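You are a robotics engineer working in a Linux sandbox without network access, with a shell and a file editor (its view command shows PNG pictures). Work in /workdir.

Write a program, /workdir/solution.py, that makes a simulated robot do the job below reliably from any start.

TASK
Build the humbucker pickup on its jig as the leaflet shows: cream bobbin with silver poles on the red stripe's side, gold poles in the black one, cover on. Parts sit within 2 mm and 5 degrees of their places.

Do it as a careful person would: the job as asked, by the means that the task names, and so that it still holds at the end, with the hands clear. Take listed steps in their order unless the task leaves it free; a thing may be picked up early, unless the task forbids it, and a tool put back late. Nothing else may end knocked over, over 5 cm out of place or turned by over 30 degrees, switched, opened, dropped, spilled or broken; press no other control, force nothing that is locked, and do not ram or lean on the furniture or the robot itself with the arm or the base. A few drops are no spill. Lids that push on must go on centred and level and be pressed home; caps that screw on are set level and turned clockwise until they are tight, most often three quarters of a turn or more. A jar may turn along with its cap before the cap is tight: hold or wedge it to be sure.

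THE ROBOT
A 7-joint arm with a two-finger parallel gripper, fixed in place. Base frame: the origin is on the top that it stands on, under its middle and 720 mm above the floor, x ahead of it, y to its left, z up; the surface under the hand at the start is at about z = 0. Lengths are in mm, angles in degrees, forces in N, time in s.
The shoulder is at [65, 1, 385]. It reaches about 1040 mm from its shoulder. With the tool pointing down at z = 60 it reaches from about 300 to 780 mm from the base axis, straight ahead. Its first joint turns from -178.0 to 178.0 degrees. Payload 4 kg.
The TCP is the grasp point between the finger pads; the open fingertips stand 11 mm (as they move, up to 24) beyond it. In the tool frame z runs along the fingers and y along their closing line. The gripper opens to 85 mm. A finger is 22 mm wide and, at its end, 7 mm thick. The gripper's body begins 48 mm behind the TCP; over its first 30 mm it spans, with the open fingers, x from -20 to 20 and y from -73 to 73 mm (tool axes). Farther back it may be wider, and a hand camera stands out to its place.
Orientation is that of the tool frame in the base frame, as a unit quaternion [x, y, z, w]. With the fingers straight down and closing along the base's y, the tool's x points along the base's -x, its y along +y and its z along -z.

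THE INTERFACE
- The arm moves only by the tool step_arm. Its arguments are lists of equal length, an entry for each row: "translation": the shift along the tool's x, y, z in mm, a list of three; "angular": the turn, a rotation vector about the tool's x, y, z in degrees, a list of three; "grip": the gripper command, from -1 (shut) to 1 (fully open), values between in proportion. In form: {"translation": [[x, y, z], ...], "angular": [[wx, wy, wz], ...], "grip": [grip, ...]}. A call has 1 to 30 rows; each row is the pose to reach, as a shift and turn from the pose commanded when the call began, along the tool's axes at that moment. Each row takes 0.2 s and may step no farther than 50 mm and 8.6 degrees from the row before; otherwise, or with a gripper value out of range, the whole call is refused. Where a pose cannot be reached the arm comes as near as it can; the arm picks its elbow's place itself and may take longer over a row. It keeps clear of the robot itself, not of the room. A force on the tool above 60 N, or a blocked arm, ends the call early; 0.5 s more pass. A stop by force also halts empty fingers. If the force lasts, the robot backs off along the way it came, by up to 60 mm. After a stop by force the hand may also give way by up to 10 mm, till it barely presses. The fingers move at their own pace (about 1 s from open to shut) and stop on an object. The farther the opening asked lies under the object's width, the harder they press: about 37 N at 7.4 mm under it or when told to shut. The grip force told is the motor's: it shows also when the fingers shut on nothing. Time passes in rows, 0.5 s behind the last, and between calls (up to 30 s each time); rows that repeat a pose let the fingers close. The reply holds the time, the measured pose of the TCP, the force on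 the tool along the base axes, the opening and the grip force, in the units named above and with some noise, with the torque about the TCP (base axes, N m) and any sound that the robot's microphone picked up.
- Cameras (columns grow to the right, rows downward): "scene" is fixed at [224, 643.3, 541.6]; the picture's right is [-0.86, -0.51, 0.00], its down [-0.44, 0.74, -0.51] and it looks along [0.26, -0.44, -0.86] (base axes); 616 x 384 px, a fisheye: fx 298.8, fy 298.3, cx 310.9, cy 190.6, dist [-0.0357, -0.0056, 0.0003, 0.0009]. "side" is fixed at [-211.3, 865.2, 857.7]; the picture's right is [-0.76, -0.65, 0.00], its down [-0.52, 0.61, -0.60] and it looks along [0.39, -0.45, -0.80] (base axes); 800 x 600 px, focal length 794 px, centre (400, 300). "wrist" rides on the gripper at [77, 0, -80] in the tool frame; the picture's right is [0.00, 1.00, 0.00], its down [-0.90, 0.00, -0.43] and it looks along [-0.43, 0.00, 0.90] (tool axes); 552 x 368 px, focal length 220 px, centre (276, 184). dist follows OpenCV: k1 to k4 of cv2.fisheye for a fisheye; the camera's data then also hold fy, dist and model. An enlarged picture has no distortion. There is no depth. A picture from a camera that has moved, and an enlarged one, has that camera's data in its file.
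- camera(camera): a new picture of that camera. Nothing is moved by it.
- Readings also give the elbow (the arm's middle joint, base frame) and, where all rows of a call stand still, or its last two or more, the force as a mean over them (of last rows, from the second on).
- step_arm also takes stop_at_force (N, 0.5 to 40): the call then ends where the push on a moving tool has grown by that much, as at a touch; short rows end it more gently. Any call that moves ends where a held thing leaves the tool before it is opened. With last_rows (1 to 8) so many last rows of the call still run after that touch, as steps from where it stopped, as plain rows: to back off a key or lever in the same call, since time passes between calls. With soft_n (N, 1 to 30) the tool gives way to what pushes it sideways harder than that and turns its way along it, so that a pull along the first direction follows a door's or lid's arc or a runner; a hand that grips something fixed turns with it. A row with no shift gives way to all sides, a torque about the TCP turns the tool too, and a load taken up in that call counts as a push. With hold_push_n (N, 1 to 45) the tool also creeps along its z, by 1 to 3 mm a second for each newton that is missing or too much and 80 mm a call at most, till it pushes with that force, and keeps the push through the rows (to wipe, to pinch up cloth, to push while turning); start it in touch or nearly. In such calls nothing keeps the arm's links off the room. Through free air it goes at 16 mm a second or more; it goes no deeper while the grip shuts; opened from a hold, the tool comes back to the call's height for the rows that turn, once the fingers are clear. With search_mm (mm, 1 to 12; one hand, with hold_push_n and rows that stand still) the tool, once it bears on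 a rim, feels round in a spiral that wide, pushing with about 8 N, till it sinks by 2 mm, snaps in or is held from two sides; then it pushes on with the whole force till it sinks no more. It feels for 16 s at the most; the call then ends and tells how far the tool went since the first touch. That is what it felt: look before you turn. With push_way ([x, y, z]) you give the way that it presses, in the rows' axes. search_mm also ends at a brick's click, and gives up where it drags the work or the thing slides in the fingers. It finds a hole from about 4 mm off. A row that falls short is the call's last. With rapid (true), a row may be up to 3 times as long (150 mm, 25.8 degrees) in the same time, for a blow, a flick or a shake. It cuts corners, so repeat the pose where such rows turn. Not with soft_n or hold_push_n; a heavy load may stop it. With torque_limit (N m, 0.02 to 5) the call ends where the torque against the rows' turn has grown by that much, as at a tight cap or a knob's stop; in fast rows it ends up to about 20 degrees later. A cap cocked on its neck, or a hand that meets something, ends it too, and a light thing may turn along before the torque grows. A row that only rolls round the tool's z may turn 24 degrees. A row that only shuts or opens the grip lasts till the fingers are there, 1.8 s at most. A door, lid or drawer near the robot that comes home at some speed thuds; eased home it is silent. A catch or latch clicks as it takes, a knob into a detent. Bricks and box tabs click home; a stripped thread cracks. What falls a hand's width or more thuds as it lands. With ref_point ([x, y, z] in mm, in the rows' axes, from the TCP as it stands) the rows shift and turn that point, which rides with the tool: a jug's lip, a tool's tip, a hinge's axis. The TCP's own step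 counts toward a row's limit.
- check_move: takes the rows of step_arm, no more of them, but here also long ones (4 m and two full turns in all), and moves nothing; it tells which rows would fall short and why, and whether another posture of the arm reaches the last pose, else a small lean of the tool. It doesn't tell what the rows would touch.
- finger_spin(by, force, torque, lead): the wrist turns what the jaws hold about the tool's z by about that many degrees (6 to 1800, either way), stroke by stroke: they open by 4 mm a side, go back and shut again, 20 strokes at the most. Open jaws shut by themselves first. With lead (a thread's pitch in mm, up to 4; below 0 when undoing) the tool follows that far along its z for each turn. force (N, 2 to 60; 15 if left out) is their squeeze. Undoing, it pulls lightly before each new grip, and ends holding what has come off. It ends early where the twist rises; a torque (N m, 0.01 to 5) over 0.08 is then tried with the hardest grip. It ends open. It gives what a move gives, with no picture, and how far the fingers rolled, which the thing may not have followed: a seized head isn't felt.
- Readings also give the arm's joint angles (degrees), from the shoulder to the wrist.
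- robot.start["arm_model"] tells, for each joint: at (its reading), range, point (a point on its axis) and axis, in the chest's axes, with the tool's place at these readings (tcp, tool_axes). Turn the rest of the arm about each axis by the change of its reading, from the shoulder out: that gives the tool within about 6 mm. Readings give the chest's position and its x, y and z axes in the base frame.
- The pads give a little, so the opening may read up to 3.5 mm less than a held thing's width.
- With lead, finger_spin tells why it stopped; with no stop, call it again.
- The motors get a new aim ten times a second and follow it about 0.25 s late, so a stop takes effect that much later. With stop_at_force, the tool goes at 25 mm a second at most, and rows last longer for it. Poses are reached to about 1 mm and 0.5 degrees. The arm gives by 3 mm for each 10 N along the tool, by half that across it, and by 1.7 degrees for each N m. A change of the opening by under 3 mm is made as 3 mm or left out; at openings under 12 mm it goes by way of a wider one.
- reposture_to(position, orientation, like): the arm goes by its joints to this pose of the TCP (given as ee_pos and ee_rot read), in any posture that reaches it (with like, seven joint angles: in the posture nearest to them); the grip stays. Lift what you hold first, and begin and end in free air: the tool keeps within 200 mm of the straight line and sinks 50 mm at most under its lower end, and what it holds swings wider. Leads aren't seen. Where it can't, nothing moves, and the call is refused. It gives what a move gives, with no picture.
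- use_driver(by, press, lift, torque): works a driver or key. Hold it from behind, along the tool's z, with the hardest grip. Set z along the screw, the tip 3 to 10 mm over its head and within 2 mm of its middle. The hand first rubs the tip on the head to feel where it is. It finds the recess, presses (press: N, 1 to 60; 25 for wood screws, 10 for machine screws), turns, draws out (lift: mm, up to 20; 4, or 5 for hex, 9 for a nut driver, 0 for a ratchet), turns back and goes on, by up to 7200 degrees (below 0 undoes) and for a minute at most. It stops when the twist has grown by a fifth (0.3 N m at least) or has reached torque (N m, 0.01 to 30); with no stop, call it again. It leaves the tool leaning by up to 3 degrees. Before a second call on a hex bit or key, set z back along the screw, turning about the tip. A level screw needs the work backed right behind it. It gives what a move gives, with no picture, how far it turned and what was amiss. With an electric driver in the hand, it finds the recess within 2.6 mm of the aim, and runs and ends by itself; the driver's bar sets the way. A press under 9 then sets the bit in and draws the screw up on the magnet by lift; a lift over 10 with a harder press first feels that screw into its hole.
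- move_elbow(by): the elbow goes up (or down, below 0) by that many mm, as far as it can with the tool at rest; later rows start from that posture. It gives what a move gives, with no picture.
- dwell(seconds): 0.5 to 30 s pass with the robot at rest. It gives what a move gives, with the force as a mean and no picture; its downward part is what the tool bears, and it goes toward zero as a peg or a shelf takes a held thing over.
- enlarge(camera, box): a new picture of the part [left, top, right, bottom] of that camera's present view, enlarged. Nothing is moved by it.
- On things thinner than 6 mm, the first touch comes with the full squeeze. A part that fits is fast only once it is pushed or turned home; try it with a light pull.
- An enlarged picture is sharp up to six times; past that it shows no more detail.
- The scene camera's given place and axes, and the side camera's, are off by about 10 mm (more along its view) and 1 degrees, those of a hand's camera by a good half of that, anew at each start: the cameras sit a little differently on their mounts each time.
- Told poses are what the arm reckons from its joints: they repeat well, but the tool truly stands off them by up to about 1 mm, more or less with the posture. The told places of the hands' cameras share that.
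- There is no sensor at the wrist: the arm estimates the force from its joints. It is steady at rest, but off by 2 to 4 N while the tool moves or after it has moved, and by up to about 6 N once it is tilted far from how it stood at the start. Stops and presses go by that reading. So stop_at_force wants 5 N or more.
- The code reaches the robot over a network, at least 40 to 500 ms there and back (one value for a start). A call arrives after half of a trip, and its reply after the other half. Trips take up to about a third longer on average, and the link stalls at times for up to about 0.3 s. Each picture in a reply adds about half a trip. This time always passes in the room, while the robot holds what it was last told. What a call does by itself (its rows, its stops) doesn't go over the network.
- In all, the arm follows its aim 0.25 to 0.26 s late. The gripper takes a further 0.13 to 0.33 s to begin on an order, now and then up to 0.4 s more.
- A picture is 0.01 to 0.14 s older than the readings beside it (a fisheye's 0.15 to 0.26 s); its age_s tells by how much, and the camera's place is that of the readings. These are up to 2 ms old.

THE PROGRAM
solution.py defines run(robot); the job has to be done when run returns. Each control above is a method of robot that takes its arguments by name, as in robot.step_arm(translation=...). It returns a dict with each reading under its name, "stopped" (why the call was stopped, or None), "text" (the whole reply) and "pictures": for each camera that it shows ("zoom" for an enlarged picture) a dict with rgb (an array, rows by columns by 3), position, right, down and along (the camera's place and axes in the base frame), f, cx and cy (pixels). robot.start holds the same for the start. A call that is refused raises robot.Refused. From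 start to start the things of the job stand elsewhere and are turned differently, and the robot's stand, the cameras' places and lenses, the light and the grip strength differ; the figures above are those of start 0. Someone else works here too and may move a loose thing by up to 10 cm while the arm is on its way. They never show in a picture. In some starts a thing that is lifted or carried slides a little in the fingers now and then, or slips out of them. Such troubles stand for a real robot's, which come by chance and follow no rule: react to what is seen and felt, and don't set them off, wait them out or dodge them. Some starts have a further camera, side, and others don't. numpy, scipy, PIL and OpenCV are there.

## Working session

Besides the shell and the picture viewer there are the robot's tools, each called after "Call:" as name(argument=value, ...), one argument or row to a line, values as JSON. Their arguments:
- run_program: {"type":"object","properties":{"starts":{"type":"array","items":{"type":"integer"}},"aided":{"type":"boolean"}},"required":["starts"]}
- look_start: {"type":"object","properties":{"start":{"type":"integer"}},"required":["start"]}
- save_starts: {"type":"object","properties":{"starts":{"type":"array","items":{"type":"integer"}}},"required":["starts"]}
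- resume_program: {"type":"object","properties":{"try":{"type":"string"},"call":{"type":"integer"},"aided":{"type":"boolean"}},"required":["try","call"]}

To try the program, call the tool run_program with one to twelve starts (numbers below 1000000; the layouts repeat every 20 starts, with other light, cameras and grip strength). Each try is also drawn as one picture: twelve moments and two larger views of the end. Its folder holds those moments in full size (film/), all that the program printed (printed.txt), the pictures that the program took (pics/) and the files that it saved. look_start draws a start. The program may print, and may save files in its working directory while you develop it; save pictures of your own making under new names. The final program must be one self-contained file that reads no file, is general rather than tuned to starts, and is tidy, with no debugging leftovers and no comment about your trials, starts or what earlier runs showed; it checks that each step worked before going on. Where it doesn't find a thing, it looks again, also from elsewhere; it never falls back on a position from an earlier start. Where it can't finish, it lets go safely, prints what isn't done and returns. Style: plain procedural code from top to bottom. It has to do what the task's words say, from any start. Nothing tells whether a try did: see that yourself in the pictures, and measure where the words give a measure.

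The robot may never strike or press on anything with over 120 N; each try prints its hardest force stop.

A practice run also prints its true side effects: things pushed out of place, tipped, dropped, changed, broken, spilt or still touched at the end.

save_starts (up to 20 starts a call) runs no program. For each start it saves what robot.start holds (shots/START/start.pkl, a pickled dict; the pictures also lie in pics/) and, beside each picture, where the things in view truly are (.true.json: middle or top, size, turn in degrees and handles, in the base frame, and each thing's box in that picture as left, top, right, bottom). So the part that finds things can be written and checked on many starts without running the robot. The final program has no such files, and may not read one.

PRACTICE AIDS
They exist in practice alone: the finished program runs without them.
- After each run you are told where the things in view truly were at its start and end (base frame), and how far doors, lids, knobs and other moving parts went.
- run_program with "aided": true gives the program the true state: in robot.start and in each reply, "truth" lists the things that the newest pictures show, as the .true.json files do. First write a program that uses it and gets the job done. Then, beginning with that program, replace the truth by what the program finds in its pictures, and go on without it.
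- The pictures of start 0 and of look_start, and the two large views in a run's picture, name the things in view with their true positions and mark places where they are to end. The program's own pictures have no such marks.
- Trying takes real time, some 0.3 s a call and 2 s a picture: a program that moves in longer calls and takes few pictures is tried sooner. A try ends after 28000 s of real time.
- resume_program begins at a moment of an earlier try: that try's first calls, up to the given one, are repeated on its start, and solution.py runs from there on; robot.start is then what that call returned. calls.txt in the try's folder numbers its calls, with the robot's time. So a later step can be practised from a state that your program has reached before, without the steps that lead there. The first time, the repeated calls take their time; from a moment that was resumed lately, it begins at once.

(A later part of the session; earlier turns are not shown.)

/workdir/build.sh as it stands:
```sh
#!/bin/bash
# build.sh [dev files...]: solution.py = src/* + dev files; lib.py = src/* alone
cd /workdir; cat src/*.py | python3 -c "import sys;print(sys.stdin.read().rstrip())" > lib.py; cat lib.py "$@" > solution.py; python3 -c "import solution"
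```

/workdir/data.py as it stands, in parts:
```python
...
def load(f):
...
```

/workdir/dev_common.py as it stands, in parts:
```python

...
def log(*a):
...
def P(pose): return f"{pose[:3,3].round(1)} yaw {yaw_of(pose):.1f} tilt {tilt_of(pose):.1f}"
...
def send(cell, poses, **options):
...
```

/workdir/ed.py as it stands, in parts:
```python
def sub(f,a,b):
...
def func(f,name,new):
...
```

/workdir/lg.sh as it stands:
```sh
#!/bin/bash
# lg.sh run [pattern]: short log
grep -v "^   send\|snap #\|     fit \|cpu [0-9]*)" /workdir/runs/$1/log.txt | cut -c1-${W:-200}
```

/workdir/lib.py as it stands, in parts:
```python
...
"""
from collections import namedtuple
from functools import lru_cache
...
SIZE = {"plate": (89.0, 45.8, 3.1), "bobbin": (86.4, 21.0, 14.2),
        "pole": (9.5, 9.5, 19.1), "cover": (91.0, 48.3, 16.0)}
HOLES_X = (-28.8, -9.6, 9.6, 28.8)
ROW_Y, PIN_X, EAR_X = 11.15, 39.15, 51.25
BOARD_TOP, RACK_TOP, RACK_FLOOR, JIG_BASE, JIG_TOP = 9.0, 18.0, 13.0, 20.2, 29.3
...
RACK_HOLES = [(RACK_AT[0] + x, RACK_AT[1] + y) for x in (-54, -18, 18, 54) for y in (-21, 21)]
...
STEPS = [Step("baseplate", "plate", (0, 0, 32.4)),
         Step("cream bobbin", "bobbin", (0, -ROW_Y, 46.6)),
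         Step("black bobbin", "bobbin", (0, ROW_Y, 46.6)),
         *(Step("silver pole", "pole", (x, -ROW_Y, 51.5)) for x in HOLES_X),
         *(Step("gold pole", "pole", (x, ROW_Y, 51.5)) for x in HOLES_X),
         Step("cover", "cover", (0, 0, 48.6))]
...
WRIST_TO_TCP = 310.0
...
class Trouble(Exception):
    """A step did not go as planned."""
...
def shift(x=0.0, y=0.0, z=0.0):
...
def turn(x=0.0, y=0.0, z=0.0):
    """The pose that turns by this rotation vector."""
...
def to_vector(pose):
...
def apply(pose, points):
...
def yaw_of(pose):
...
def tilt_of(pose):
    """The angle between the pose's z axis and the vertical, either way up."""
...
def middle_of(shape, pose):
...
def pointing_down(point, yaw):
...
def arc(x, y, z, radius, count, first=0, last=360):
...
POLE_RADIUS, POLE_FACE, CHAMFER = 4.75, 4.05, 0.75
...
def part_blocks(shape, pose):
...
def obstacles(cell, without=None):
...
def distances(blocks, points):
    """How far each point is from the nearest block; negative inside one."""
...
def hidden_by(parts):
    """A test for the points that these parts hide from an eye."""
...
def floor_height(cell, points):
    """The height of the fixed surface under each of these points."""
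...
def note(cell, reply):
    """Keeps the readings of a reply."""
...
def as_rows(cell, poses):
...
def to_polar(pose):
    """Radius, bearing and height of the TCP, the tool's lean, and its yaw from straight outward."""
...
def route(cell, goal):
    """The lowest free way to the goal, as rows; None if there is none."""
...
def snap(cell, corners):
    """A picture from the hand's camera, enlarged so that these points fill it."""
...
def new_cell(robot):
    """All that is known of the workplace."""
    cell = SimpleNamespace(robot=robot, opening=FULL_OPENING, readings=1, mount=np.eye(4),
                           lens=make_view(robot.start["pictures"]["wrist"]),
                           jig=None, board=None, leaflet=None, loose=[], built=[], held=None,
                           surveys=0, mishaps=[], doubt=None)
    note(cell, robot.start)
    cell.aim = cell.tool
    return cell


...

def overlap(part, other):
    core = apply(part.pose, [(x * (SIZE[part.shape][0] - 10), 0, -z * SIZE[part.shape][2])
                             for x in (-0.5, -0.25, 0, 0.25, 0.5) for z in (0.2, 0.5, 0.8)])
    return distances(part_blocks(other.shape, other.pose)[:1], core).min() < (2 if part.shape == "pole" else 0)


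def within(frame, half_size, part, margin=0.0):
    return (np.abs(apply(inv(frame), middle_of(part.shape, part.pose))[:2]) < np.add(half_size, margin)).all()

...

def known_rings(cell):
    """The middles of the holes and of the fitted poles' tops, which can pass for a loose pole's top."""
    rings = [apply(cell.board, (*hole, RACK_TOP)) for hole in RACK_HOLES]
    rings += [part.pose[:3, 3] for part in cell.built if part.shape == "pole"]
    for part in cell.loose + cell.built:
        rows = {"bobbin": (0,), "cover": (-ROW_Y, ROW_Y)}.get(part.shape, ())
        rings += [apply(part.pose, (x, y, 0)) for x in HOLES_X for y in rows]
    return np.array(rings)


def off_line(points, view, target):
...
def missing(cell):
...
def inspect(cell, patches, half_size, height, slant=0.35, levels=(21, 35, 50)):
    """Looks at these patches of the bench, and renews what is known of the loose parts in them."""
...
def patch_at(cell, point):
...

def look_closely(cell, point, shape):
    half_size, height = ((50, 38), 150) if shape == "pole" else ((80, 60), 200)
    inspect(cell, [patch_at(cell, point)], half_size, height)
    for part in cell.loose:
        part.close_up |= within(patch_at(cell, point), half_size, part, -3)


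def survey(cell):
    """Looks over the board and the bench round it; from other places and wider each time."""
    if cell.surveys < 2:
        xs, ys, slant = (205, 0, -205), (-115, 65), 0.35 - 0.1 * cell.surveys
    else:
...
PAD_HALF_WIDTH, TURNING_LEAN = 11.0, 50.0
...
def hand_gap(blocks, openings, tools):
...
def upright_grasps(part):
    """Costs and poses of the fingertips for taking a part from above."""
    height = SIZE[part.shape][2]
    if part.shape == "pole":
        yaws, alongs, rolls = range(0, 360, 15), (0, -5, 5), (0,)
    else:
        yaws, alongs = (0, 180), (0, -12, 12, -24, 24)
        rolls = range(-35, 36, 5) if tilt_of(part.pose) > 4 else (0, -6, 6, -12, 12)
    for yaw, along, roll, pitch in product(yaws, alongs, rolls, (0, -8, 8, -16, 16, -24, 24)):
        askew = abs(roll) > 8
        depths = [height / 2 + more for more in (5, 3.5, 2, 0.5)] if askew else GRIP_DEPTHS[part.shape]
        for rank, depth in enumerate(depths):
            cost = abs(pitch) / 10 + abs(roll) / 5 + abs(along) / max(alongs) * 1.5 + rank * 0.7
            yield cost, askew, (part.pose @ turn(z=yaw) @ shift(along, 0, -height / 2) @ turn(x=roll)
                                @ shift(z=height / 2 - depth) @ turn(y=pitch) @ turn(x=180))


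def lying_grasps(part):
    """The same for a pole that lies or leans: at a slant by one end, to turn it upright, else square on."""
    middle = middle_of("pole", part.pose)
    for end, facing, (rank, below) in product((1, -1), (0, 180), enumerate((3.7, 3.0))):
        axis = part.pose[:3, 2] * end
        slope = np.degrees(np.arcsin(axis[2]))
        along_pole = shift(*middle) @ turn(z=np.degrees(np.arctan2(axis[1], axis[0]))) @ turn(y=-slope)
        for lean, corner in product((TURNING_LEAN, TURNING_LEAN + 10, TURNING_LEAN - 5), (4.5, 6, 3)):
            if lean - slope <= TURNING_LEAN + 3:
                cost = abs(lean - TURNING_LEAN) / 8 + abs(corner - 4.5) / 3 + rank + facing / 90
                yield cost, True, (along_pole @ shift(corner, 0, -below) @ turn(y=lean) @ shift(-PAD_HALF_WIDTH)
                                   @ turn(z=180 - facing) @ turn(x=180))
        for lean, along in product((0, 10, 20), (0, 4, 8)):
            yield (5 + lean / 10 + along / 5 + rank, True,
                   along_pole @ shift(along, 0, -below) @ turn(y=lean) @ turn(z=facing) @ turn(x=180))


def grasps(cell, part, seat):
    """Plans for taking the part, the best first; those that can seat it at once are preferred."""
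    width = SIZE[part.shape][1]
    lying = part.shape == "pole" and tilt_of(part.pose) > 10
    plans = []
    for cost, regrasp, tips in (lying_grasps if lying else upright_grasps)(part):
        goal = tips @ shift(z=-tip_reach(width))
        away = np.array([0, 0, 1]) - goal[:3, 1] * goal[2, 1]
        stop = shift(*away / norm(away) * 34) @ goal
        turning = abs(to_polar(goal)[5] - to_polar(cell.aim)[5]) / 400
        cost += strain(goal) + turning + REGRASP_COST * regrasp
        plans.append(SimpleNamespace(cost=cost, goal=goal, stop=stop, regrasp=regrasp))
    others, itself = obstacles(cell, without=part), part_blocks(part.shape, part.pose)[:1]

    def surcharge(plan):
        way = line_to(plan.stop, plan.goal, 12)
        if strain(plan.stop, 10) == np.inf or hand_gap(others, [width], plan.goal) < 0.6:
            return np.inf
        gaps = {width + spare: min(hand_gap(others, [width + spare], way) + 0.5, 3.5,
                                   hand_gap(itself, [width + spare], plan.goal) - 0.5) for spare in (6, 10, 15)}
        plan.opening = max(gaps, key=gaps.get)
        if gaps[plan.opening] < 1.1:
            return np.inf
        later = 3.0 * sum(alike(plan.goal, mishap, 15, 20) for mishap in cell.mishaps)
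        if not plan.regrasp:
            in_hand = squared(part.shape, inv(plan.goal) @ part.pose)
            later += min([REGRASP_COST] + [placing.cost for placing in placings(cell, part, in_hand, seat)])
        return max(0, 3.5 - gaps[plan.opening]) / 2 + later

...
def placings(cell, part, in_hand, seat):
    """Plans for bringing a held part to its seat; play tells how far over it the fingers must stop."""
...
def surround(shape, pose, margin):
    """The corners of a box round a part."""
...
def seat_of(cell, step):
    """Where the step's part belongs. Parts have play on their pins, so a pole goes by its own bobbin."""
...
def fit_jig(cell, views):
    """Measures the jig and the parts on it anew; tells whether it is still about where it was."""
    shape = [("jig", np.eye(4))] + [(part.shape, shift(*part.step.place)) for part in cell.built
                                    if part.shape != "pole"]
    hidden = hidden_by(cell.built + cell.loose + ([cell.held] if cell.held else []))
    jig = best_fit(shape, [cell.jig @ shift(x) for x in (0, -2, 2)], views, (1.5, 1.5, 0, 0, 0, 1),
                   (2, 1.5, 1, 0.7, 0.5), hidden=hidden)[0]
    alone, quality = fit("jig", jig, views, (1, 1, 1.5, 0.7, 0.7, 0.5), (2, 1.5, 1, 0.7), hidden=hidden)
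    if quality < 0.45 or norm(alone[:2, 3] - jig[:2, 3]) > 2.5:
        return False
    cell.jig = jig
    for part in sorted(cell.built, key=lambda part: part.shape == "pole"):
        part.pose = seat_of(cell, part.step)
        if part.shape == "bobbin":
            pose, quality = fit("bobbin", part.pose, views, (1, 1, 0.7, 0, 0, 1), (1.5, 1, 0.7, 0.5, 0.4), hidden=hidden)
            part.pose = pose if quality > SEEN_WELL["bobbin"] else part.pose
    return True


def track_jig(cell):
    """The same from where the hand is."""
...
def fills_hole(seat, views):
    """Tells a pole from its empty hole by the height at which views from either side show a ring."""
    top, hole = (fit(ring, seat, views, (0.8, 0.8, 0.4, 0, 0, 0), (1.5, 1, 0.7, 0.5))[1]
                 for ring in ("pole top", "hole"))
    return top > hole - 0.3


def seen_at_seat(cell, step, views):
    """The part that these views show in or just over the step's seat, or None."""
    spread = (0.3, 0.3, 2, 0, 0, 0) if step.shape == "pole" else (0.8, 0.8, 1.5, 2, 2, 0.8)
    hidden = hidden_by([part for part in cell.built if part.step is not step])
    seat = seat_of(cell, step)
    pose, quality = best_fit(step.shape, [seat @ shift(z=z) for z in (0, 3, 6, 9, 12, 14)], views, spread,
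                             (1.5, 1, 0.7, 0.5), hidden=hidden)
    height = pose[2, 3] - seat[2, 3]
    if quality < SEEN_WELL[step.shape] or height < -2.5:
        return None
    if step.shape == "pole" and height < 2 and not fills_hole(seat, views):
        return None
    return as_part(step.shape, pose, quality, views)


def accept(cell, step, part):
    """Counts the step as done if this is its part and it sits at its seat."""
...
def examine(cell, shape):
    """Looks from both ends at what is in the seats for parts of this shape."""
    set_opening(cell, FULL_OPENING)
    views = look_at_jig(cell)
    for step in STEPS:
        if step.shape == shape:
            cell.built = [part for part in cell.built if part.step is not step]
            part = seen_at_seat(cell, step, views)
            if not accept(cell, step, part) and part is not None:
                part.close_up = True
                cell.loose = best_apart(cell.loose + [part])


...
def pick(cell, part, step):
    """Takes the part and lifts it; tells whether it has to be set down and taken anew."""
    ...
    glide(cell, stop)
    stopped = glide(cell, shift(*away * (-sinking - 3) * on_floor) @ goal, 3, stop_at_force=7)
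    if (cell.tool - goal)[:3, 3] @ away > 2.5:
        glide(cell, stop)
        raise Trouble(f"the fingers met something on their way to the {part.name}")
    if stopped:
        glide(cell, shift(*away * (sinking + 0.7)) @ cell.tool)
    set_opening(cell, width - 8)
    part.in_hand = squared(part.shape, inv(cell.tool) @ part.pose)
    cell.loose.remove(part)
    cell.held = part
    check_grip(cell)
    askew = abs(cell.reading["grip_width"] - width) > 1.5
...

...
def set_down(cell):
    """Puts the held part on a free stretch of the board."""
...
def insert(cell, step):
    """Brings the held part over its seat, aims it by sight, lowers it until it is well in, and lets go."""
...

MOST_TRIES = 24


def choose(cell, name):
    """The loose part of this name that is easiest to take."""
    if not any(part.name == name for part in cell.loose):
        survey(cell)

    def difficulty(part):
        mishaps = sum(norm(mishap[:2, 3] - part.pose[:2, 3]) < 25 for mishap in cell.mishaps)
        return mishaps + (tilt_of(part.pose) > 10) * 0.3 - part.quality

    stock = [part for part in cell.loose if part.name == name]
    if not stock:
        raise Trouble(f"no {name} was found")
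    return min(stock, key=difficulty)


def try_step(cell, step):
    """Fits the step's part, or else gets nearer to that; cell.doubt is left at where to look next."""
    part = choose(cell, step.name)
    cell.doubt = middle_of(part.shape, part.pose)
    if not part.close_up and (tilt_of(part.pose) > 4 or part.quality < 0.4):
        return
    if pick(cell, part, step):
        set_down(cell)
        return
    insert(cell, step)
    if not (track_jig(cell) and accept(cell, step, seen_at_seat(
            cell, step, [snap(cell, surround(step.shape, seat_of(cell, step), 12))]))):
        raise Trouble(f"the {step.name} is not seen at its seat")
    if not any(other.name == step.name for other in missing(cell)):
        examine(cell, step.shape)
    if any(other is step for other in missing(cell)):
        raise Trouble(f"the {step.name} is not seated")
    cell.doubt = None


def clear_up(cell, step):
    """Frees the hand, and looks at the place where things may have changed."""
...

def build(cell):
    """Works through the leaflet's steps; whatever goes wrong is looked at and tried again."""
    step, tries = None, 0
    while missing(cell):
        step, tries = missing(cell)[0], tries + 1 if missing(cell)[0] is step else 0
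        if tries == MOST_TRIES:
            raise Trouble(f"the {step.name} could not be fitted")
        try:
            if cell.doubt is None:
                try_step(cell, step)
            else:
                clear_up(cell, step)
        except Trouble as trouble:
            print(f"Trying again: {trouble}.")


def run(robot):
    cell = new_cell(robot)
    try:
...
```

```bash
cd /workdir && python3 - <<'E'
from ed import *
sub(9,"return top > hole - 0.3","return top > hole - 0.38")
sub(9,'''if step.shape == "pole" and height < 2 and not fills_hole''','''if step.shape == "pole" and len(views) > 1 and height < 2 and not fills_hole''')
# filled holes are left out of the bobbin's fit
sub(9,'''    hidden = hidden_by(cell.built + cell.loose + ([cell.held] if cell.held else []))
''','''    covered = hidden_by(cell.built + cell.loose + ([cell.held] if cell.held else []))
    poles = [b for part in cell.built if part.shape == "pole" for b in part_blocks(part.shape, part.pose)]

    def hidden(eye, points):
        return covered(eye, points) | (distances(poles, points) < 1.5)

''')
func(9,'accept','''
def is_seated(cell, step, part):
    """Whether this is the step's part, sitting at its seat."""
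    if part is None or part.name != step.name:
        return False
    off = to_vector(inv(seat_of(cell, step)) @ part.pose)
    return norm(off[:2]) < 1.8 and off[2] < 1.8 and norm(off[3:]) < 3.5


def count_as_fitted(cell, step, part):
    part.step, part.pose = step, seat_of(cell, step)
    cell.loose = [other for other in cell.loose if not (other.shape == part.shape and overlap(other, part))]
    cell.built.append(part)
''')
sub(9,'''            if not accept(cell, step, part) and part is not None:
''','''            if is_seated(cell, step, part):
                count_as_fitted(cell, step, part)
            elif part is not None:
''')
func(9,'choose','''
def choose(cell, name):
    """The loose part of this name that is easiest to take, unless one has landed on the build."""
    def in_the_way(part):
        return within(cell.jig, (58, 34), part)

    def difficulty(part):
        mishaps = sum(norm(mishap[:2, 3] - part.pose[:2, 3]) < 25 for mishap in cell.mishaps)
        return mishaps + (tilt_of(part.pose) > 10) * 0.3 - part.quality - 2 * in_the_way(part)

    if min((difficulty(part) for part in cell.loose if part.name == name), default=np.inf) > 2 + cell.surveys:
        survey(cell)
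    stock = [part for part in cell.loose if part.name == name or in_the_way(part)]
    if not stock:
        raise Trouble(f"no {name} was found")
    return min(stock, key=difficulty)
''')
func(9,'try_step','''
def try_step(cell, step):
    """Fits the step's part, or else gets nearer to that; cell.doubt is left at where to look next."""
    part = choose(cell, step.name)
    cell.doubt = middle_of(part.shape, part.pose)
    if not part.close_up and (tilt_of(part.pose) > 4 or part.quality < 0.4):
        return
    if pick(cell, part, step) or part.name != step.name:
        set_down(cell)
        return
    insert(cell, step)
    count_as_fitted(cell, step, part)
    looks_right = track_jig(cell) and is_seated(
        cell, step, seen_at_seat(cell, step, [snap(cell, surround(part.shape, part.pose, 12))]))
    if not looks_right or all(other.name != step.name for other in missing(cell)):
        examine(cell, step.shape)
    if step in missing(cell):
        raise Trouble(f"the {step.name} is not seated")
    cell.doubt = None
''')
func(9,'build','''
def build(cell):
    """Works through the leaflet's steps; whatever goes wrong is looked at and tried again."""
    step, tries = None, Counter()
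    while missing(cell) or cell.doubt is not None:
        if cell.doubt is None:
            step = missing(cell)[0]
        tries[step] += 1
        if tries[step] > MOST_TRIES:
            raise Trouble(f"the {step.name} could not be fitted")
        try:
            if cell.doubt is None:
                try_step(cell, step)
            else:
                clear_up(cell, step)
        except Trouble as trouble:
            print(f"Trying again: {trouble}.")
''')
sub(1,"from collections import namedtuple","from collections import Counter, namedtuple")
sub(9,"MOST_TRIES = 24","MOST_TRIES = 30")
# phantoms
func(7,'overlap','''
def overlap(part, other):
    length, width, height = SIZE[part.shape]
    core = product(np.linspace(-0.5, 0.5, 5) * max(length - 10, 0), np.linspace(-0.5, 0.5, 3) * max(width - 21, 0),
                   np.array([-0.2, -0.5, -0.8]) * height)
    gap = distances(part_blocks(other.shape, other.pose)[:1], apply(part.pose, list(core))).min()
    return gap < (2 if part.shape == "pole" else 0)
''')
func(7,'known_rings','''
def known_rings(cell):
    """The middles of the holes and of the fitted poles' tops, which can pass for a loose pole's top."""
    rings = [apply(cell.board, (*hole, RACK_TOP)) for hole in RACK_HOLES]
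    rings += [apply(part.pose, (x, 0, 4.9)) for part in cell.built if part.shape == "bobbin" for x in HOLES_X]
    for part in cell.loose + cell.built:
        rows = {"bobbin": (0,), "cover": (-ROW_Y, ROW_Y)}.get(part.shape, ())
        rings += [apply(part.pose, (x, y, 0)) for x in HOLES_X for y in rows]
    return np.array(rings)
''')
func(7,'look_closely','''
def look_closely(cell, point, shape):
    """Inspects the bench round the point; from other angles if it has been inspected before."""
    half_size, height = ((50, 38), 150) if shape == "pole" else ((80, 60), 200)
    repeats = sum(norm(point[:2] - before[:2]) < 15 for before in cell.looked_at)
    cell.looked_at.append(point)
    patch = patch_at(cell, point) @ turn(z=(0, 25, -25, 50, -50)[repeats % 5])
    inspect(cell, [patch], half_size, height, (0.35, 0.25, 0.45)[repeats % 3])
    for part in cell.loose:
        part.close_up |= within(patch, half_size, part, -3)
''')
sub(6,"surveys=0, mishaps=[], doubt=None","surveys=0, looked_at=[], mishaps=[], doubt=None")
# pinches
sub(8,'''    """Costs and poses of the fingertips for taking a part from above."""
    height = SIZE[part.shape][2]
''','''    """Ways to take a part from above: cost, whether to regrasp, width between the pads, fingertips' pose."""
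    _, width, height = SIZE[part.shape]
''')
sub(8,'''            yield cost, askew, (part.pose @ turn(z=yaw) @ shift(along, 0, -height / 2) @ turn(x=roll)
                                @ shift(z=height / 2 - depth) @ turn(y=pitch) @ turn(x=180))''','''            yield cost, askew, width, (part.pose @ turn(z=yaw) @ shift(along, 0, -height / 2) @ turn(x=roll)
                                       @ shift(z=height / 2 - depth) @ turn(y=pitch) @ turn(x=180))''')
func(8,'lying_grasps','''
def lying_grasps(part):
    """The same for a pole that lies or leans: at a slant by one end, to turn it upright, else square on."""
    middle, width = middle_of("pole", part.pose), SIZE["pole"][1]
    for end, facing, (rank, below) in product((1, -1), (0, 180), enumerate((3.7, 3.0))):
        axis = part.pose[:3, 2] * end
        slope = np.degrees(np.arcsin(axis[2]))
        along_pole = shift(*middle) @ turn(z=np.degrees(np.arctan2(axis[1], axis[0]))) @ turn(y=-slope)
        for lean, corner in product((TURNING_LEAN, TURNING_LEAN + 10, TURNING_LEAN - 5), (4.5, 6, 3)):
            if lean - slope <= TURNING_LEAN + 3:
                cost = abs(lean - TURNING_LEAN) / 8 + abs(corner - 4.5) / 3 + rank + facing / 90
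                yield cost, True, width, (along_pole @ shift(corner, 0, -below) @ turn(y=lean)
                                          @ shift(-PAD_HALF_WIDTH) @ turn(z=180 - facing) @ turn(x=180))
        for lean, along in product((0, 10, 20), (0, 4, 8)):
            yield (5 + lean / 10 + along / 5 + rank, True, width,
                   along_pole @ shift(along, 0, -below) @ turn(y=lean) @ turn(z=facing) @ turn(x=180))
    yield from pinches(part)


def pinches(part):
    """The same from straight above, by its ends or askew, for a pole that has rolled against something."""
    skin = apply(part.pose, np.vstack([arc(0, 0, -z, POLE_RADIUS, 24)[:, :3]
                                       for z in np.linspace(0, SIZE["pole"][2], 20)]))
    above = shift(*middle_of("pole", part.pose)) @ turn(z=yaw_of(part.pose @ turn(y=-90)))
    for angle, along, (rank, below) in product(range(0, 360, 10), np.arange(-15, 15.1, 1.5), enumerate((3.7, 2.5))):
        pads = above @ turn(z=angle) @ shift(along)
        x, y, _ = apply(inv(pads), skin).T
        between = np.abs(x) < PAD_HALF_WIDTH
        bite = np.ptp(x[between]) if between.any() else 0
        if bite > 4:
            cost = 8 + abs((angle + 45) % 90 - 45) / 15 + max(0, 9 - bite) / 2 + abs(along) / 15 + rank
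            yield (cost, True, round(np.ptp(y[between])),
                   pads @ shift(0, (y[between].min() + y[between].max()) / 2, -below) @ turn(x=180))
''')
sub(8,"for cost, regrasp, tips in (","for cost, regrasp, span, tips in (")
sub(8,"stop=stop, regrasp=regrasp))","stop=stop, regrasp=regrasp, span=span))")
sub(8,'''        gaps = {width + spare: min(hand_gap(others, [width + spare], way) + 0.5, 3.5,
                                   hand_gap(itself, [width + spare], plan.goal) - 0.5) for spare in (6, 10, 15)}
''','''        gaps = {opening: min(hand_gap(others, [opening], way) + 0.5, hand_gap(itself, [opening], plan.goal) - 0.5, 3.5)
                for opening in (plan.span + spare for spare in (4, 6, 10, 15))}
''')
sub(8,"hand_gap(others, [width], plan.goal) < 0.6","hand_gap(others, {width, plan.span}, plan.goal) < 0.6")
sub(9,'''    part.in_hand = squared(part.shape, inv(cell.tool) @ part.pose)
''','''    part.in_hand = squared(part.shape, inv(cell.tool) @ part.pose, cell.reading["grip_width"])
''')
func(8,'squared','''
def squared(shape, in_hand, opening):
    """The pose in the hand that a part takes once the jaws have shut on it to this opening."""
    middle = middle_of(shape, in_hand)
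    up = in_hand[:3, 2] * (-1 if in_hand[2, 2] > 0 else 1)
    lie = turn(y=np.degrees(np.arctan2(-up[0], -up[2]))) @ turn(x=180)
    if shape == "pole" and opening > 15:
        lie = turn(z=-90) @ turn(y=-90)
    return shift(middle[0], 0, middle[2]) @ lie @ shift(z=SIZE[shape][2] / 2)
''')
sub(8,"squared(part.shape, inv(plan.goal) @ part.pose)","squared(part.shape, inv(plan.goal) @ part.pose, width)")
E
./build.sh dev_common.py dev_job.py
cat > t23.py <<'E'
# coverage of the grasp planner for poles that have rolled against something
import pickle,sys,time,numpy as np
from lib import *
from types import SimpleNamespace as NS
np.set_printoptions(precision=1,suppress=True,linewidth=200)
d=pickle.load(open(f'/workdir/runs/{sys.argv[1]}/job.pkl','rb'))
cell=NS(jig=d['jig'],board=d['board'],leaflet=d['leaflet'],loose=[],built=[],mishaps=[],aim=pointing_down(d['jig'][:3,3]+(0,0,150),to_polar(d['jig'])[1]))
for s in STEPS[:5]: cell.built.append(NS(shape=s.shape,name=s.name,step=s,pose=cell.jig@shift(*s.place)))
rng=np.random.default_rng(int(sys.argv[2])); blocks=obstacles(cell); res={}
skin=np.vstack([arc(0,0,-z,4.75,16)[:,:3] for z in np.linspace(0,19.1,6)])
n=0
while n<int(sys.argv[3]):
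    p=apply(cell.board,(rng.uniform(-260,200),rng.uniform(-160,80),0)); h=rng.uniform(0,360)
    fl=floor_height(cell,p[None])[0]
    if fl not in (0,9,20.2): continue
    def pose(p,h): return shift(p[0],p[1],fl+4.75)@turn(z=h)@turn(y=90)@shift(z=9.55)
    def gap(p,h): return distances([b for b in blocks if b.top>fl+1],apply(pose(p,h),skin)).min()
    if gap(p,h)<0: continue
    for k in range(400):
        q=p+0.3*turn(z=h)[:3,1]
        if gap(q,h)<0 or floor_height(cell,q[None])[0]!=fl: break
        p=q
    if gap(p,h)>0.5: continue
    n+=1; part=NS(shape='pole',name='silver pole',pose=pose(p,h)); cell.loose=[part]; t=time.time()
    plan=next(grasps(cell,part,seat_of(cell,STEPS[5])),None)
    loc=inv(cell.board)@shift(*p)@turn(z=h)
    kind='none' if plan is None else 'stand' if tilt_of(plan.goal)>30 else 'side' if plan.span<11 else 'ends' if plan.span in(19,) and abs((inv(plan.goal)@part.pose)[1,2])>.99 else 'skew'
    res[kind]=res.get(kind,0)+1
    if kind in('none','skew'): print(kind,loc[:2,3],'fl',fl,'heading',round(yaw_of(loc))%180,'' if plan is None else f'span {plan.span} open {plan.opening} cost {plan.cost:.1f} angle {np.degrees(np.arccos(abs((inv(plan.goal)@part.pose)[1,2]))):.0f}',f'{time.time()-t:.1f}s')
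print(res)
E
python3 t23.py 018_start204 0 60
```

```text
skew [ 101.8 -109.7] fl 0.0 heading 38 span 21 open 36 cost 16.7 angle 30 2.0s
skew [-82.7 -27.3] fl 9.0 heading 71 span 21 open 36 cost 15.9 angle 20 1.7s
skew [-174.9   -6.1] fl 9.0 heading 156 span 21 open 36 cost 16.0 angle 20 1.4s
skew [ -0.9 -62.5] fl 9.0 heading 17 span 20 open 26 cost 15.4 angle 10 1.4s
skew [ 151.2 -109.6] fl 0.0 heading 37 span 21 open 36 cost 17.1 angle 30 2.1s
skew [76.2 40.8] fl 9.0 heading 120 span 20 open 35 cost 15.3 angle 10 1.5s
skew [ 82.7 -39. ] fl 9.0 heading 109 span 21 open 36 cost 15.8 angle 20 1.3s
skew [13.6 40.9] fl 9.0 heading 7 span 20 open 35 cost 15.8 angle 10 1.4s
skew [-110.2   -7.4] fl 9.0 heading 151 span 20 open 35 cost 15.3 angle 10 1.1s
skew [ 81.3 -49.5] fl 9.0 heading 74 span 20 open 35 cost 15.1 angle 10 1.2s
skew [ 24.  -63.8] fl 9.0 heading 28 span 21 open 36 cost 16.1 angle 20 1.6s
none [186.6 -45.5] fl 9.0 heading 79  1.5s
skew [   8.8 -109.5] fl 0.0 heading 144 span 21 open 27 cost 16.1 angle 20 2.9s
skew [-170.2   -6.2] fl 9.0 heading 25 span 21 open 36 cost 16.1 angle 20 2.3s
skew [ 38.2 -64.1] fl 9.0 heading 31 span 21 open 36 cost 16.1 angle 20 2.2s
skew [34.9 42.8] fl 9.0 heading 159 span 21 open 36 cost 16.0 angle 20 1.5s
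skew [124.1 -68.4] fl 9.0 heading 72 span 21 open 36 cost 15.8 angle 20 1.5s
skew [-67.8  41.6] fl 9.0 heading 166 span 20 open 30 cost 15.4 angle 10 2.4s
skew [-85.5 -46.3] fl 9.0 heading 150 span 18 open 33 cost 16.2 angle 60 1.7s
skew [144.5 -44.6] fl 9.0 heading 86 span 20 open 35 cost 15.3 angle 10 1.2s
skew [82.4 33.2] fl 9.0 heading 72 span 21 open 36 cost 15.8 angle 20 1.4s
skew [ 63.  -22.1] fl 20.2 heading 72 span 20 open 35 cost 15.1 angle 10 1.1s
skew [-40.6  41.7] fl 9.0 heading 166 span 20 open 30 cost 15.4 angle 10 2.2s
skew [ 176.  -109.9] fl 0.0 heading 139 span 20 open 24 cost 18.4 angle 10 1.3s
skew [ -33.1 -109.1] fl 0.0 heading 32 span 21 open 31 cost 16.1 angle 20 1.8s
skew [-152.9   -7.6] fl 9.0 heading 14 span 20 open 30 cost 15.4 angle 10 1.3s
skew [48.2 13.3] fl 20.2 heading 175 span 21 open 36 cost 16.1 angle 20 1.3s
skew [-85.6 -10.2] fl 9.0 heading 158 span 12 open 18 cost 15.0 angle 80 1.8s
skew [-63.2  42. ] fl 9.0 heading 164 span 20 open 26 cost 15.4 angle 10 1.3s
skew [83.9 -6.1] fl 9.0 heading 121 span 21 open 36 cost 16.0 angle 20 1.7s
none [187.2 -44.5] fl 9.0 heading 72  1.2s
skew [184.6 -46.4] fl 9.0 heading 101 span 20 open 35 cost 18.2 angle 20 1.2s
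skew [-84.7   5.8] fl 9.0 heading 52 span 21 open 27 cost 15.9 angle 20 1.8s
skew [-183.  -109.1] fl 0.0 heading 147 span 21 open 31 cost 16.1 angle 20 2.2s
skew [-212.7   -4.9] fl 9.0 heading 143 span 21 open 27 cost 16.1 angle 20 2.0s
skew [-85.6 -49.7] fl 9.0 heading 33 span 15 open 25 cost 15.6 angle 70 2.3s
none [185.5 -58.6] fl 9.0 heading 94  1.1s
{'skew': 34, 'side': 6, 'ends': 5, 'stand': 12, 'none': 3}
```

```bash
cd /workdir && python3 - <<'E'
from ed import *
func(8,'pinches','''
def pinches(part):
    """The same from above, by its ends or askew, for a pole that has rolled against something."""
    skin = apply(part.pose, np.vstack([arc(0, 0, -z, POLE_RADIUS, 24)[:, :3]
                                       for z in np.linspace(0, SIZE["pole"][2], 20)]))
    above = shift(*middle_of("pole", part.pose)) @ turn(z=yaw_of(part.pose @ turn(y=-90)))
    radius, bearing = to_polar(above)[:2]
    lean = turn(*turn(z=bearing)[:3, 1] * np.degrees((np.clip(radius, 272, 705) - radius) / WRIST_TO_TCP))
    for angle, along in product(range(0, 360, 10), np.arange(-15, 15.1, 1.5)):
        pads = above @ turn(z=angle) @ shift(along)
        x, y, _ = apply(inv(pads), skin).T
        between = np.abs(x) < PAD_HALF_WIDTH
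        bite = np.ptp(x[between]) if between.any() else 0
        for rank, below in enumerate((3.7, 2.5, 1.5) if bite > 4 else ()):
            cost = 8 + abs((angle + 45) % 90 - 45) / 15 + max(0, 9 - bite) / 2 + abs(along) / 15 + rank
            tips = pads @ shift(0, (y[between].min() + y[between].max()) / 2, -below) @ turn(x=180)
            tips[:3, :3] = lean[:3, :3] @ tips[:3, :3]
            yield cost, True, round(np.ptp(y[between])), tips
''')
E
cat > dev_drop.py <<'E'

# ---- dev: let go of parts on the way, to practise the recovery
DROPPED = set(); RNG = None
_insert2 = insert
def insert(cell, step):
    global RNG
    if RNG is None: RNG = np.random.default_rng(int(abs(cell.jig[0, 3]) * 1000))
    if step not in DROPPED and RNG.random() < DROP_SHARE[step.shape]:
        DROPPED.add(step)
        plans = placings(cell, cell.held, cell.held.in_hand, seat_of(cell, step))
        rows = route(cell, plans[0].stop) if plans else None
        if rows:
            rows = [cell.aim] * 2 + rows + [rows[-1]] * 3
            k = int(RNG.integers(1, len(rows) - 2))
            if k > 17: send(cell, rows[:k - 5]); rows = rows[k - 5:]; k = 5
            args = as_rows(cell, rows[:k + 3]); w = SIZE[step.shape][1]
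            args['grip'][k:] = [2 * (w + 4) / 85 - 1] * 3
            note(cell, cell.robot.step_arm(**args)); cell.aim, cell.readings = cell.tool, 1
            send(cell, [cell.aim] * 5)
            log('DROP', step.name, 'at', P(inv(cell.board) @ cell.tool), 'w', cell.reading['grip_width'])
            raise Trouble('test drop')
    DROPPED.add(step)
    return _insert2(cell, step)
DROP_SHARE = dict(plate=0.8, bobbin=0.8, pole=0.8, cover=0.8)
E
./build.sh dev_common.py dev_job.py dev_drop.py; python3 t23.py 018_start204 0 60 | grep -v ^skew
```

```text
{'skew': 35, 'side': 5, 'ends': 8, 'stand': 12}
```

Call:
run_program(
  starts=[304,310,301,302],
  aided=true,
)

```text
start 304: the program ran to its end; ended at 421 s after 296 calls; force stops 0; side effects: none; picture: runs/019_start304/film.png
truly, at the start (base frame, mm): brass baseplate middle [272.0, 159.0, 25.0], turned -135.0 degrees; wound cream bobbin middle [359.0, 122.0, 16.0], turned -77.0 degrees; wound black bobbin middle [339.0, 16.0, 16.0], turned -19.0 degrees; silver pole piece middle [501.0, 469.0, 10.0], turned 49.0 degrees; silver pole piece middle [546.0, 392.0, 23.0], turned -135.0 degrees; silver pole piece middle [394.0, 346.0, 10.0], turned 66.0 degrees; silver pole piece middle [445.0, 396.0, 10.0], turned -126.0 degrees; gold pole piece middle [653.0, 354.0, 19.0], turned 8.0 degrees; gold pole piece middle [666.0, 375.0, 10.0], turned 31.0 degrees; gold pole piece middle [301.0, 236.0, 19.0], turned -142.0 degrees; gold pole piece middle [350.0, 308.0, 10.0], turned -114.0 degrees; black pickup cover middle [561.0, 301.0, 17.0], turned -3.0 degrees; pickup jig middle [424.0, 240.0, 24.0], turned -135.0 degrees; pickup parts board middle [431.0, 233.0, 9.0], turned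 -135.0 degrees
truly, at the end (base frame, mm): brass baseplate middle [424.0, 241.0, 36.0], turned -135.0 degrees; wound cream bobbin middle [417.0, 249.0, 39.0], turned 45.0 degrees; wound black bobbin middle [432.0, 233.0, 39.0], turned 45.0 degrees; silver pole piece middle [501.0, 469.0, 10.0], turned 49.0 degrees; silver pole piece middle [546.0, 392.0, 23.0], turned -135.0 degrees; silver pole piece middle [394.0, 346.0, 10.0], turned 66.0 degrees; silver pole piece middle [447.0, 418.0, 5.0], turned 20.0 degrees; gold pole piece middle [653.0, 354.0, 19.0], turned 8.0 degrees; gold pole piece middle [666.0, 375.0, 10.0], turned 31.0 degrees; gold pole piece middle [301.0, 236.0, 19.0], turned -142.0 degrees; gold pole piece middle [350.0, 308.0, 10.0], turned -114.0 degrees; black pickup cover middle [561.0, 301.0, 17.0], turned -3.0 degrees; pickup jig middle [424.0, 241.0, 24.0], turned -135.0 degrees; pickup parts board middle [431.0, 233.0, 9.0], turned -135.0 degrees; pickup leaflet middle [632.0, 90.0, 133.0], turned -132.0 degrees
Trying again: test drop.
Trying again: test drop.
Trying again: test drop.
Stopped: the silver pole could not be fitted. Not fitted: silver pole, silver pole, silver pole, silver pole, gold pole, gold pole, gold pole, gold pole, cover.

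start 310: the program ran to its end; ended at 225 s after 173 calls; force stops 0; side effects: none; picture: runs/019_start310/film.png
truly, at the start (base frame, mm): brass baseplate middle [255.0, -130.0, 25.0], turned -180.0 degrees; wound cream bobbin middle [255.0, -195.0, 16.0], turned -180.0 degrees; wound black bobbin middle [255.0, -255.0, 16.0], turned -180.0 degrees; silver pole piece middle [654.0, -30.0, 10.0], turned -16.0 degrees; silver pole piece middle [689.0, -266.0, 10.0], turned 177.0 degrees; silver pole piece middle [477.0, -79.0, 10.0], turned -98.0 degrees; silver pole piece middle [559.0, -93.0, 19.0], turned -112.0 degrees; gold pole piece middle [649.0, -159.0, 23.0], turned 180.0 degrees; gold pole piece middle [602.0, -202.0, 19.0], turned 168.0 degrees; gold pole piece middle [380.0, -80.0, 10.0], turned -151.0 degrees; gold pole piece middle [341.0, -54.0, 10.0], turned 93.0 degrees; black pickup cover middle [618.0, -285.0, 17.0], turned 36.0 degrees; pickup jig middle [420.0, -180.0, 24.0], turned 180.0 degrees; pickup parts board middle [420.0, -190.0, 9.0], turned 180.0 degrees; pickup leaflet middle [381.0, -456.0, 133.0], turned -177.0 degrees
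truly, at the end (base frame, mm): brass baseplate middle [324.0, -185.0, 24.0], turned 93.0 degrees; wound cream bobbin middle [255.0, -195.0, 16.0], turned -180.0 degrees; wound black bobbin middle [255.0, -255.0, 16.0], turned -180.0 degrees; silver pole piece middle [654.0, -30.0, 10.0], turned -16.0 degrees; silver pole piece middle [689.0, -266.0, 10.0], turned 177.0 degrees; silver pole piece middle [477.0, -79.0, 10.0], turned -98.0 degrees; silver pole piece middle [559.0, -93.0, 19.0], turned -112.0 degrees; gold pole piece middle [649.0, -159.0, 23.0], turned -180.0 degrees; gold pole piece middle [602.0, -202.0, 19.0], turned 168.0 degrees; gold pole piece middle [380.0, -80.0, 10.0], turned -151.0 degrees; gold pole piece middle [341.0, -54.0, 10.0], turned 93.0 degrees; black pickup cover middle [618.0, -285.0, 17.0], turned 36.0 degrees; pickup jig middle [411.0, -197.0, 24.0], turned -177.0 degrees; pickup parts board middle [420.0, -190.0, 9.0], turned -180.0 degrees; pickup leaflet middle [381.0, -456.0, 133.0], turned -177.0 degrees; blue flannel middle [-1.0, -330.0, 17.0], its own corners [[72.0, -300.0, 1.0], [-28.0, -256.0, 2.0], [-97.0, -353.0, 7.0], [79.0, -404.0, 3.0]], 30% lying open
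Trying again: test drop.
Trying again: no free way was found.
Trying again: no free way was found.
Trying again: no free way was found.
Trying again: no free way was found.
Trying again: no free way was found.
Trying again: no free way was found.
Trying again: no free way was found.
Trying again: no free way was found.
Trying again: no free way was found.
Trying again: no free way was found.
Trying again: no free way was found.
Trying again: no free way was found.
Trying again: no free way was found.
Trying again: no free way was found.
Trying again: no free way was found.
Trying again: no free way was found.
Trying again: no free way was found.
Trying again: no free way was found.
Trying again: no free way was found.
Trying again: no free way was found.
Trying again: no free way was found.
Trying again: no free way was found.
Trying again: no free way was found.
Trying again: no free way was found.
Trying again: no free way was found.
Trying again: no free way was found.
Trying again: no free way was found.
Trying again: no free way was found.
Stopped: the baseplate could not be fitted. Not fitted: baseplate, cream bobbin, black bobbin, silver pole, silver pole, silver pole, silver pole, gold pole, gold pole, gold pole, gold pole, cover.

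start 301: the program ran to its end; ended at 411 s after 246 calls; force stops 0; side effects: none; picture: runs/019_start301/film.png
truly, at the start (base frame, mm): brass baseplate middle [541.0, 371.0, 25.0], turned 45.0 degrees; wound cream bobbin middle [562.0, 467.0, 16.0], turned 133.0 degrees; wound black bobbin middle [443.0, 433.0, 16.0], turned 166.0 degrees; silver pole piece middle [337.0, 8.0, 10.0], turned -150.0 degrees; silver pole piece middle [314.0, 78.0, 10.0], turned 106.0 degrees; silver pole piece middle [434.0, 233.0, 19.0], turned -113.0 degrees; silver pole piece middle [541.0, 255.0, 10.0], turned -24.0 degrees; gold pole piece middle [160.0, 189.0, 19.0], turned 27.0 degrees; gold pole piece middle [300.0, 230.0, 19.0], turned -81.0 degrees; gold pole piece middle [322.0, 134.0, 23.0], turned 45.0 degrees; gold pole piece middle [421.0, 198.0, 19.0], turned 179.0 degrees; black pickup cover middle [233.0, 279.0, 17.0], turned 65.0 degrees; pickup leaflet middle [171.0, 457.0, 133.0], turned 50.0 degrees; pickup jig middle [389.0, 290.0, 24.0], turned 45.0 degrees; pickup parts board middle [382.0, 297.0, 9.0], turned 45.0 degrees; red tape gun middle [-160.0, 236.0, 29.0], turned 45.0 degrees
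truly, at the end (base frame, mm): brass baseplate middle [376.0, 301.0, 35.0], turned 41.0 degrees; wound cream bobbin middle [562.0, 467.0, 16.0], turned 133.0 degrees; wound black bobbin middle [443.0, 433.0, 16.0], turned 166.0 degrees; silver pole piece middle [337.0, 8.0, 10.0], turned -150.0 degrees; silver pole piece middle [314.0, 78.0, 10.0], turned 106.0 degrees; silver pole piece middle [434.0, 233.0, 19.0], turned -113.0 degrees; silver pole piece middle [541.0, 255.0, 10.0], turned -24.0 degrees; gold pole piece middle [160.0, 189.0, 19.0], turned 27.0 degrees; gold pole piece middle [300.0, 230.0, 19.0], turned -81.0 degrees; gold pole piece middle [322.0, 134.0, 23.0], turned 45.0 degrees; gold pole piece middle [421.0, 198.0, 19.0], turned 179.0 degrees; black pickup cover middle [233.0, 279.0, 17.0], turned 65.0 degrees; pickup jig middle [389.0, 290.0, 24.0], turned 45.0 degrees; pickup parts board middle [382.0, 297.0, 9.0], turned 45.0 degrees; pickup leaflet middle [171.0, 457.0, 133.0], turned 50.0 degrees; blue flannel middle [581.0, 693.0, 17.0], its own corners [[550.0, 621.0, 1.0], [652.0, 661.0, 2.0], [633.0, 778.0, 7.0], [472.0, 689.0, 3.0]], 30% lying open
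Trying again: test drop.
Trying again: the baseplate is not where it was seen.
Trying again: the baseplate is not where it was seen.
Trying again: the baseplate is not where it was seen.
Trying again: the baseplate is not where it was seen.
Trying again: the baseplate is not where it was seen.
Trying again: the baseplate is not where it was seen.
Stopped: the baseplate could not be fitted. Not fitted: baseplate, cream bobbin, black bobbin, silver pole, silver pole, silver pole, silver pole, gold pole, gold pole, gold pole, gold pole, cover.

start 302: the program ran to its end; ended at 1041 s after 639 calls; force stops 0; side effects: none; picture: runs/019_start302/film.png
truly, at the start (base frame, mm): brass baseplate middle [18.0, -272.0, 25.0], turned 135.0 degrees; wound cream bobbin middle [-28.0, -318.0, 16.0], turned 135.0 degrees; wound black bobbin middle [-126.0, -337.0, 16.0], turned 176.0 degrees; silver pole piece middle [353.0, -496.0, 10.0], turned -163.0 degrees; silver pole piece middle [162.0, -545.0, 19.0], turned 158.0 degrees; silver pole piece middle [250.0, -428.0, 10.0], turned 48.0 degrees; silver pole piece middle [136.0, -314.0, 10.0], turned 113.0 degrees; gold pole piece middle [187.0, -535.0, 19.0], turned -150.0 degrees; gold pole piece middle [308.0, -494.0, 10.0], turned -146.0 degrees; gold pole piece middle [255.0, -491.0, 23.0], turned 135.0 degrees; gold pole piece middle [209.0, -441.0, 19.0], turned -95.0 degrees; black pickup cover middle [218.0, -619.0, 17.0], turned -31.0 degrees; pickup jig middle [99.0, -424.0, 24.0], turned 135.0 degrees; pickup parts board middle [92.0, -431.0, 9.0], turned 135.0 degrees; pickup leaflet middle [-54.0, -637.0, 133.0], turned 137.0 degrees
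truly, at the end (base frame, mm): brass baseplate middle [99.0, -424.0, 36.0], turned 135.0 degrees; wound cream bobbin middle [106.0, -416.0, 39.0], turned 135.0 degrees; wound black bobbin middle [91.0, -431.0, 39.0], turned -45.0 degrees; silver pole piece middle [100.0, -409.0, 42.0], turned 56.0 degrees; silver pole piece middle [86.0, -396.0, 42.0], turned -75.0 degrees; silver pole piece middle [127.0, -436.0, 42.0], turned 142.0 degrees; silver pole piece middle [113.0, -423.0, 42.0], turned -146.0 degrees; gold pole piece middle [85.0, -424.0, 42.0], turned -60.0 degrees; gold pole piece middle [111.0, -451.0, 42.0], turned -63.0 degrees; gold pole piece middle [71.0, -411.0, 42.0], turned -145.0 degrees; gold pole piece middle [98.0, -438.0, 42.0], turned -80.0 degrees; black pickup cover middle [99.0, -424.0, 41.0], turned -45.0 degrees; pickup jig middle [99.0, -424.0, 24.0], turned 135.0 degrees; pickup parts board middle [92.0, -431.0, 9.0], turned 135.0 degrees; pickup leaflet middle [-54.0, -637.0, 133.0], turned 137.0 degrees; blue flannel middle [-305.0, -233.0, 17.0], its own corners [[-232.0, -264.0, 1.0], [-272.0, -161.0, 2.0], [-389.0, -181.0, 7.0], [-300.0, -342.0, 3.0]], 30% lying open
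Trying again: test drop.
Trying again: test drop.
Trying again: test drop.
Trying again: test drop.
Trying again: no free way was found.
Trying again: no free way was found.
Trying again: test drop.
Trying again: no free way was found.
Trying again: test drop.
Trying again: test drop.
Trying again: a move was stopped: stopped in row 9: the held thing left the tool; the commanded pose is now the measured one.
Trying again: test drop.
Trying again: test drop.
Trying again: test drop.
Trying again: test drop.
The pickup is built.
```

```bash
cd /workdir
W=190 ./lg.sh 019_start304 | grep -v 'loose \(cover\|gold\)' | awk '/DROP silver/{f=1} f' | head -34; echo ======; W=190 ./lg.sh 019_start310 | grep -v 'loose \(cover\|gold\|silver\)' | awk '/DROP/{f=1} f' | head -40
```

```text
DROP silver pole at [-125.6 -105.1   96.3] yaw 89.8 tilt 0.3 w 0.0
! try_step: test drop
> clear_up t322.9 silver pole
 > let_go t322.9
 > look_for t326.7 silver pole
  > look_closely t326.7 pole
   > inspect t326.7
    loose silver pole q0.63 [501.2 470.3  19. ] yaw -134.8 tilt 0.0 | off truth [ 0.2  1.3 -0.5] yaw 49.0 tilt 0
    loose silver pole q0.51 [545.9 393.2  32. ] yaw -134.8 tilt 0.0 | off truth [-0.1  1.2 -0.5] yaw -135.0 tilt 0
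    loose silver pole q0.49 [393.2 347.3  19.1] yaw -134.8 tilt 0.0 | off truth [-0.8  1.3 -0.5] yaw 66.0 tilt 0
  > inspect t334.2
    loose silver pole q0.52 [545.3 393.2  32. ] yaw -134.8 tilt 0.0 | off truth [-0.7  1.2 -0.6] yaw -135.0 tilt 0
    loose silver pole q0.52 [393.9 346.9  19.1] yaw -134.8 tilt 0.0 | off truth [-0.1  0.9 -0.5] yaw 66.0 tilt 0
    loose silver pole q0.50 [500.7 470.3  19.1] yaw -134.8 tilt 0.0 | off truth [-0.3  1.3 -0.5] yaw 49.0 tilt 0
    loose silver pole q0.46 [451.3 410.7   4.8] yaw -58.7 tilt 0.0 LYING | off truth [-0.7  0.8 -0.2] yaw 20.0 tilt 90
> try_step t340.8 silver pole
> clear_up t340.8 silver pole
 > examine t340.8 pole
  > look_at_jig t340.8
    plan {'cost': 0.0} goal [445.6 328.9 125. ] yaw -45.0 tilt 0.0
    plan {'cost': 0.0} goal [337.5 220.6 125. ] yaw -45.0 tilt 0.0
   > fit_jig t353.4
    jig True [424.4 242.    0. ] yaw -134.8 tilt 0.0  | off truth [ 0.4  1.  -0. ] yaw -135.0 tilt 0
  > seen_at_seat t353.4 silver pole
    at seat None
  > seen_at_seat t353.4 silver pole
    at seat None
  > seen_at_seat t353.4 silver pole
    at seat None
  > seen_at_seat t353.4 silver pole
    at seat None
  > seen_at_seat t353.4 gold pole
    at seat None
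  > seen_at_seat t353.4 gold pole
======
DROP baseplate at [ -3.7 -10.1  70.7] yaw 180.0 tilt 8.1 w 38.1
! try_step: test drop
> clear_up t120.9 baseplate
 > let_go t120.9
 > examine t124.9 plate
  > look_at_jig t127.2
    plan {'cost': 0.0} goal [ 496.9 -133.2  125. ] yaw -89.9 tilt 0.0
    plan {'cost': 0.0} goal [ 343.9 -133.4  125. ] yaw -89.9 tilt 0.0
   > fit_jig t134.5
    jig True [ 420.5 -179.7    0. ] yaw -180.0 tilt 0.0  | off truth [0.5 0.3 0. ] yaw 180.0 tilt 0
  > seen_at_seat t134.5 baseplate
    at seat None
 > look_for t134.5 baseplate
  > look_closely t134.5 plate
   > inspect t134.5
    loose baseplate q0.80 [ 390.8 -161.6   32.9] yaw -4.7 tilt 25.0 | off truth [-0.2 -2.3 -4.5] yaw 175.0 tilt 24
    loose black bobbin q0.93 [ 255.2 -255.3   23.2] yaw 180.0 tilt 0.0 | off truth [ 0.2 -0.3  0.1] yaw 180.0 tilt 0
    loose cream bobbin q0.94 [ 255.3 -195.5   23.2] yaw -179.7 tilt 0.0 | off truth [ 0.3 -0.5  0.1] yaw 180.0 tilt 0
> try_step t139.2 baseplate
 > pick t139.2 baseplate baseplate
    plan {'cost': 4.1, 'regrasp': False, 'span': 45.8, 'opening': 60.8} goal [ 367.3 -153.2   50.8] yaw -4.7 tilt 20.0
  > confirm t156.5 baseplate
    confirmed baseplate q0.80 [ 391.1 -161.6   32.9] yaw -4.6 tilt 25.0 | off truth [ 0.  -2.3 -4.5] yaw 175.0 tilt 24
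 > set_down t165.6
  > measure_in_hand t165.6
    in hand True [ 27.84  -1.59  19.62  -0.49 -11.43  -0.07] baseplate q0.80 [ 394.7 -162.2   56.1] yaw -8.3 tilt 22.9 | off truth [-1.6 -1.7 -2.3] yaw 171.0 tilt 24
 ! set_down: no free way was found
! try_step: no free way was found
> clear_up t165.6 baseplate
 > fit_jig t165.6
    jig False [ 420.5 -179.7    0. ] yaw -180.0 tilt 0.0  | off truth [  5.5   7.3 -17. ] yaw 175.0 tilt 14
 > look_at_jig t165.6
    plan {'cost': 0.0} goal [ 344.  -133.3  125. ] yaw -90.0 tilt 0.0
    plan {'cost': 0.0} goal [ 497.  -133.2  125. ] yaw -90.0 tilt 0.0
  > fit_jig t176.4
    jig False [ 420.5 -179.7    0. ] yaw -180.0 tilt 0.0  | off truth [ 9.5 17.3  0. ] yaw -177.0 tilt 0
    plan {'cost': 1.1} goal [ 436.1 -169.8  244.6] yaw -90.6 tilt 12.0
    plan {'cost': 0.0} goal [ 484.7 -146.   125. ] yaw -86.5 tilt 0.0
    plan {'cost': 0.0} goal [ 332.  -155.4  125. ] yaw -86.5 tilt 0.0
  > fit_jig t188.3
```

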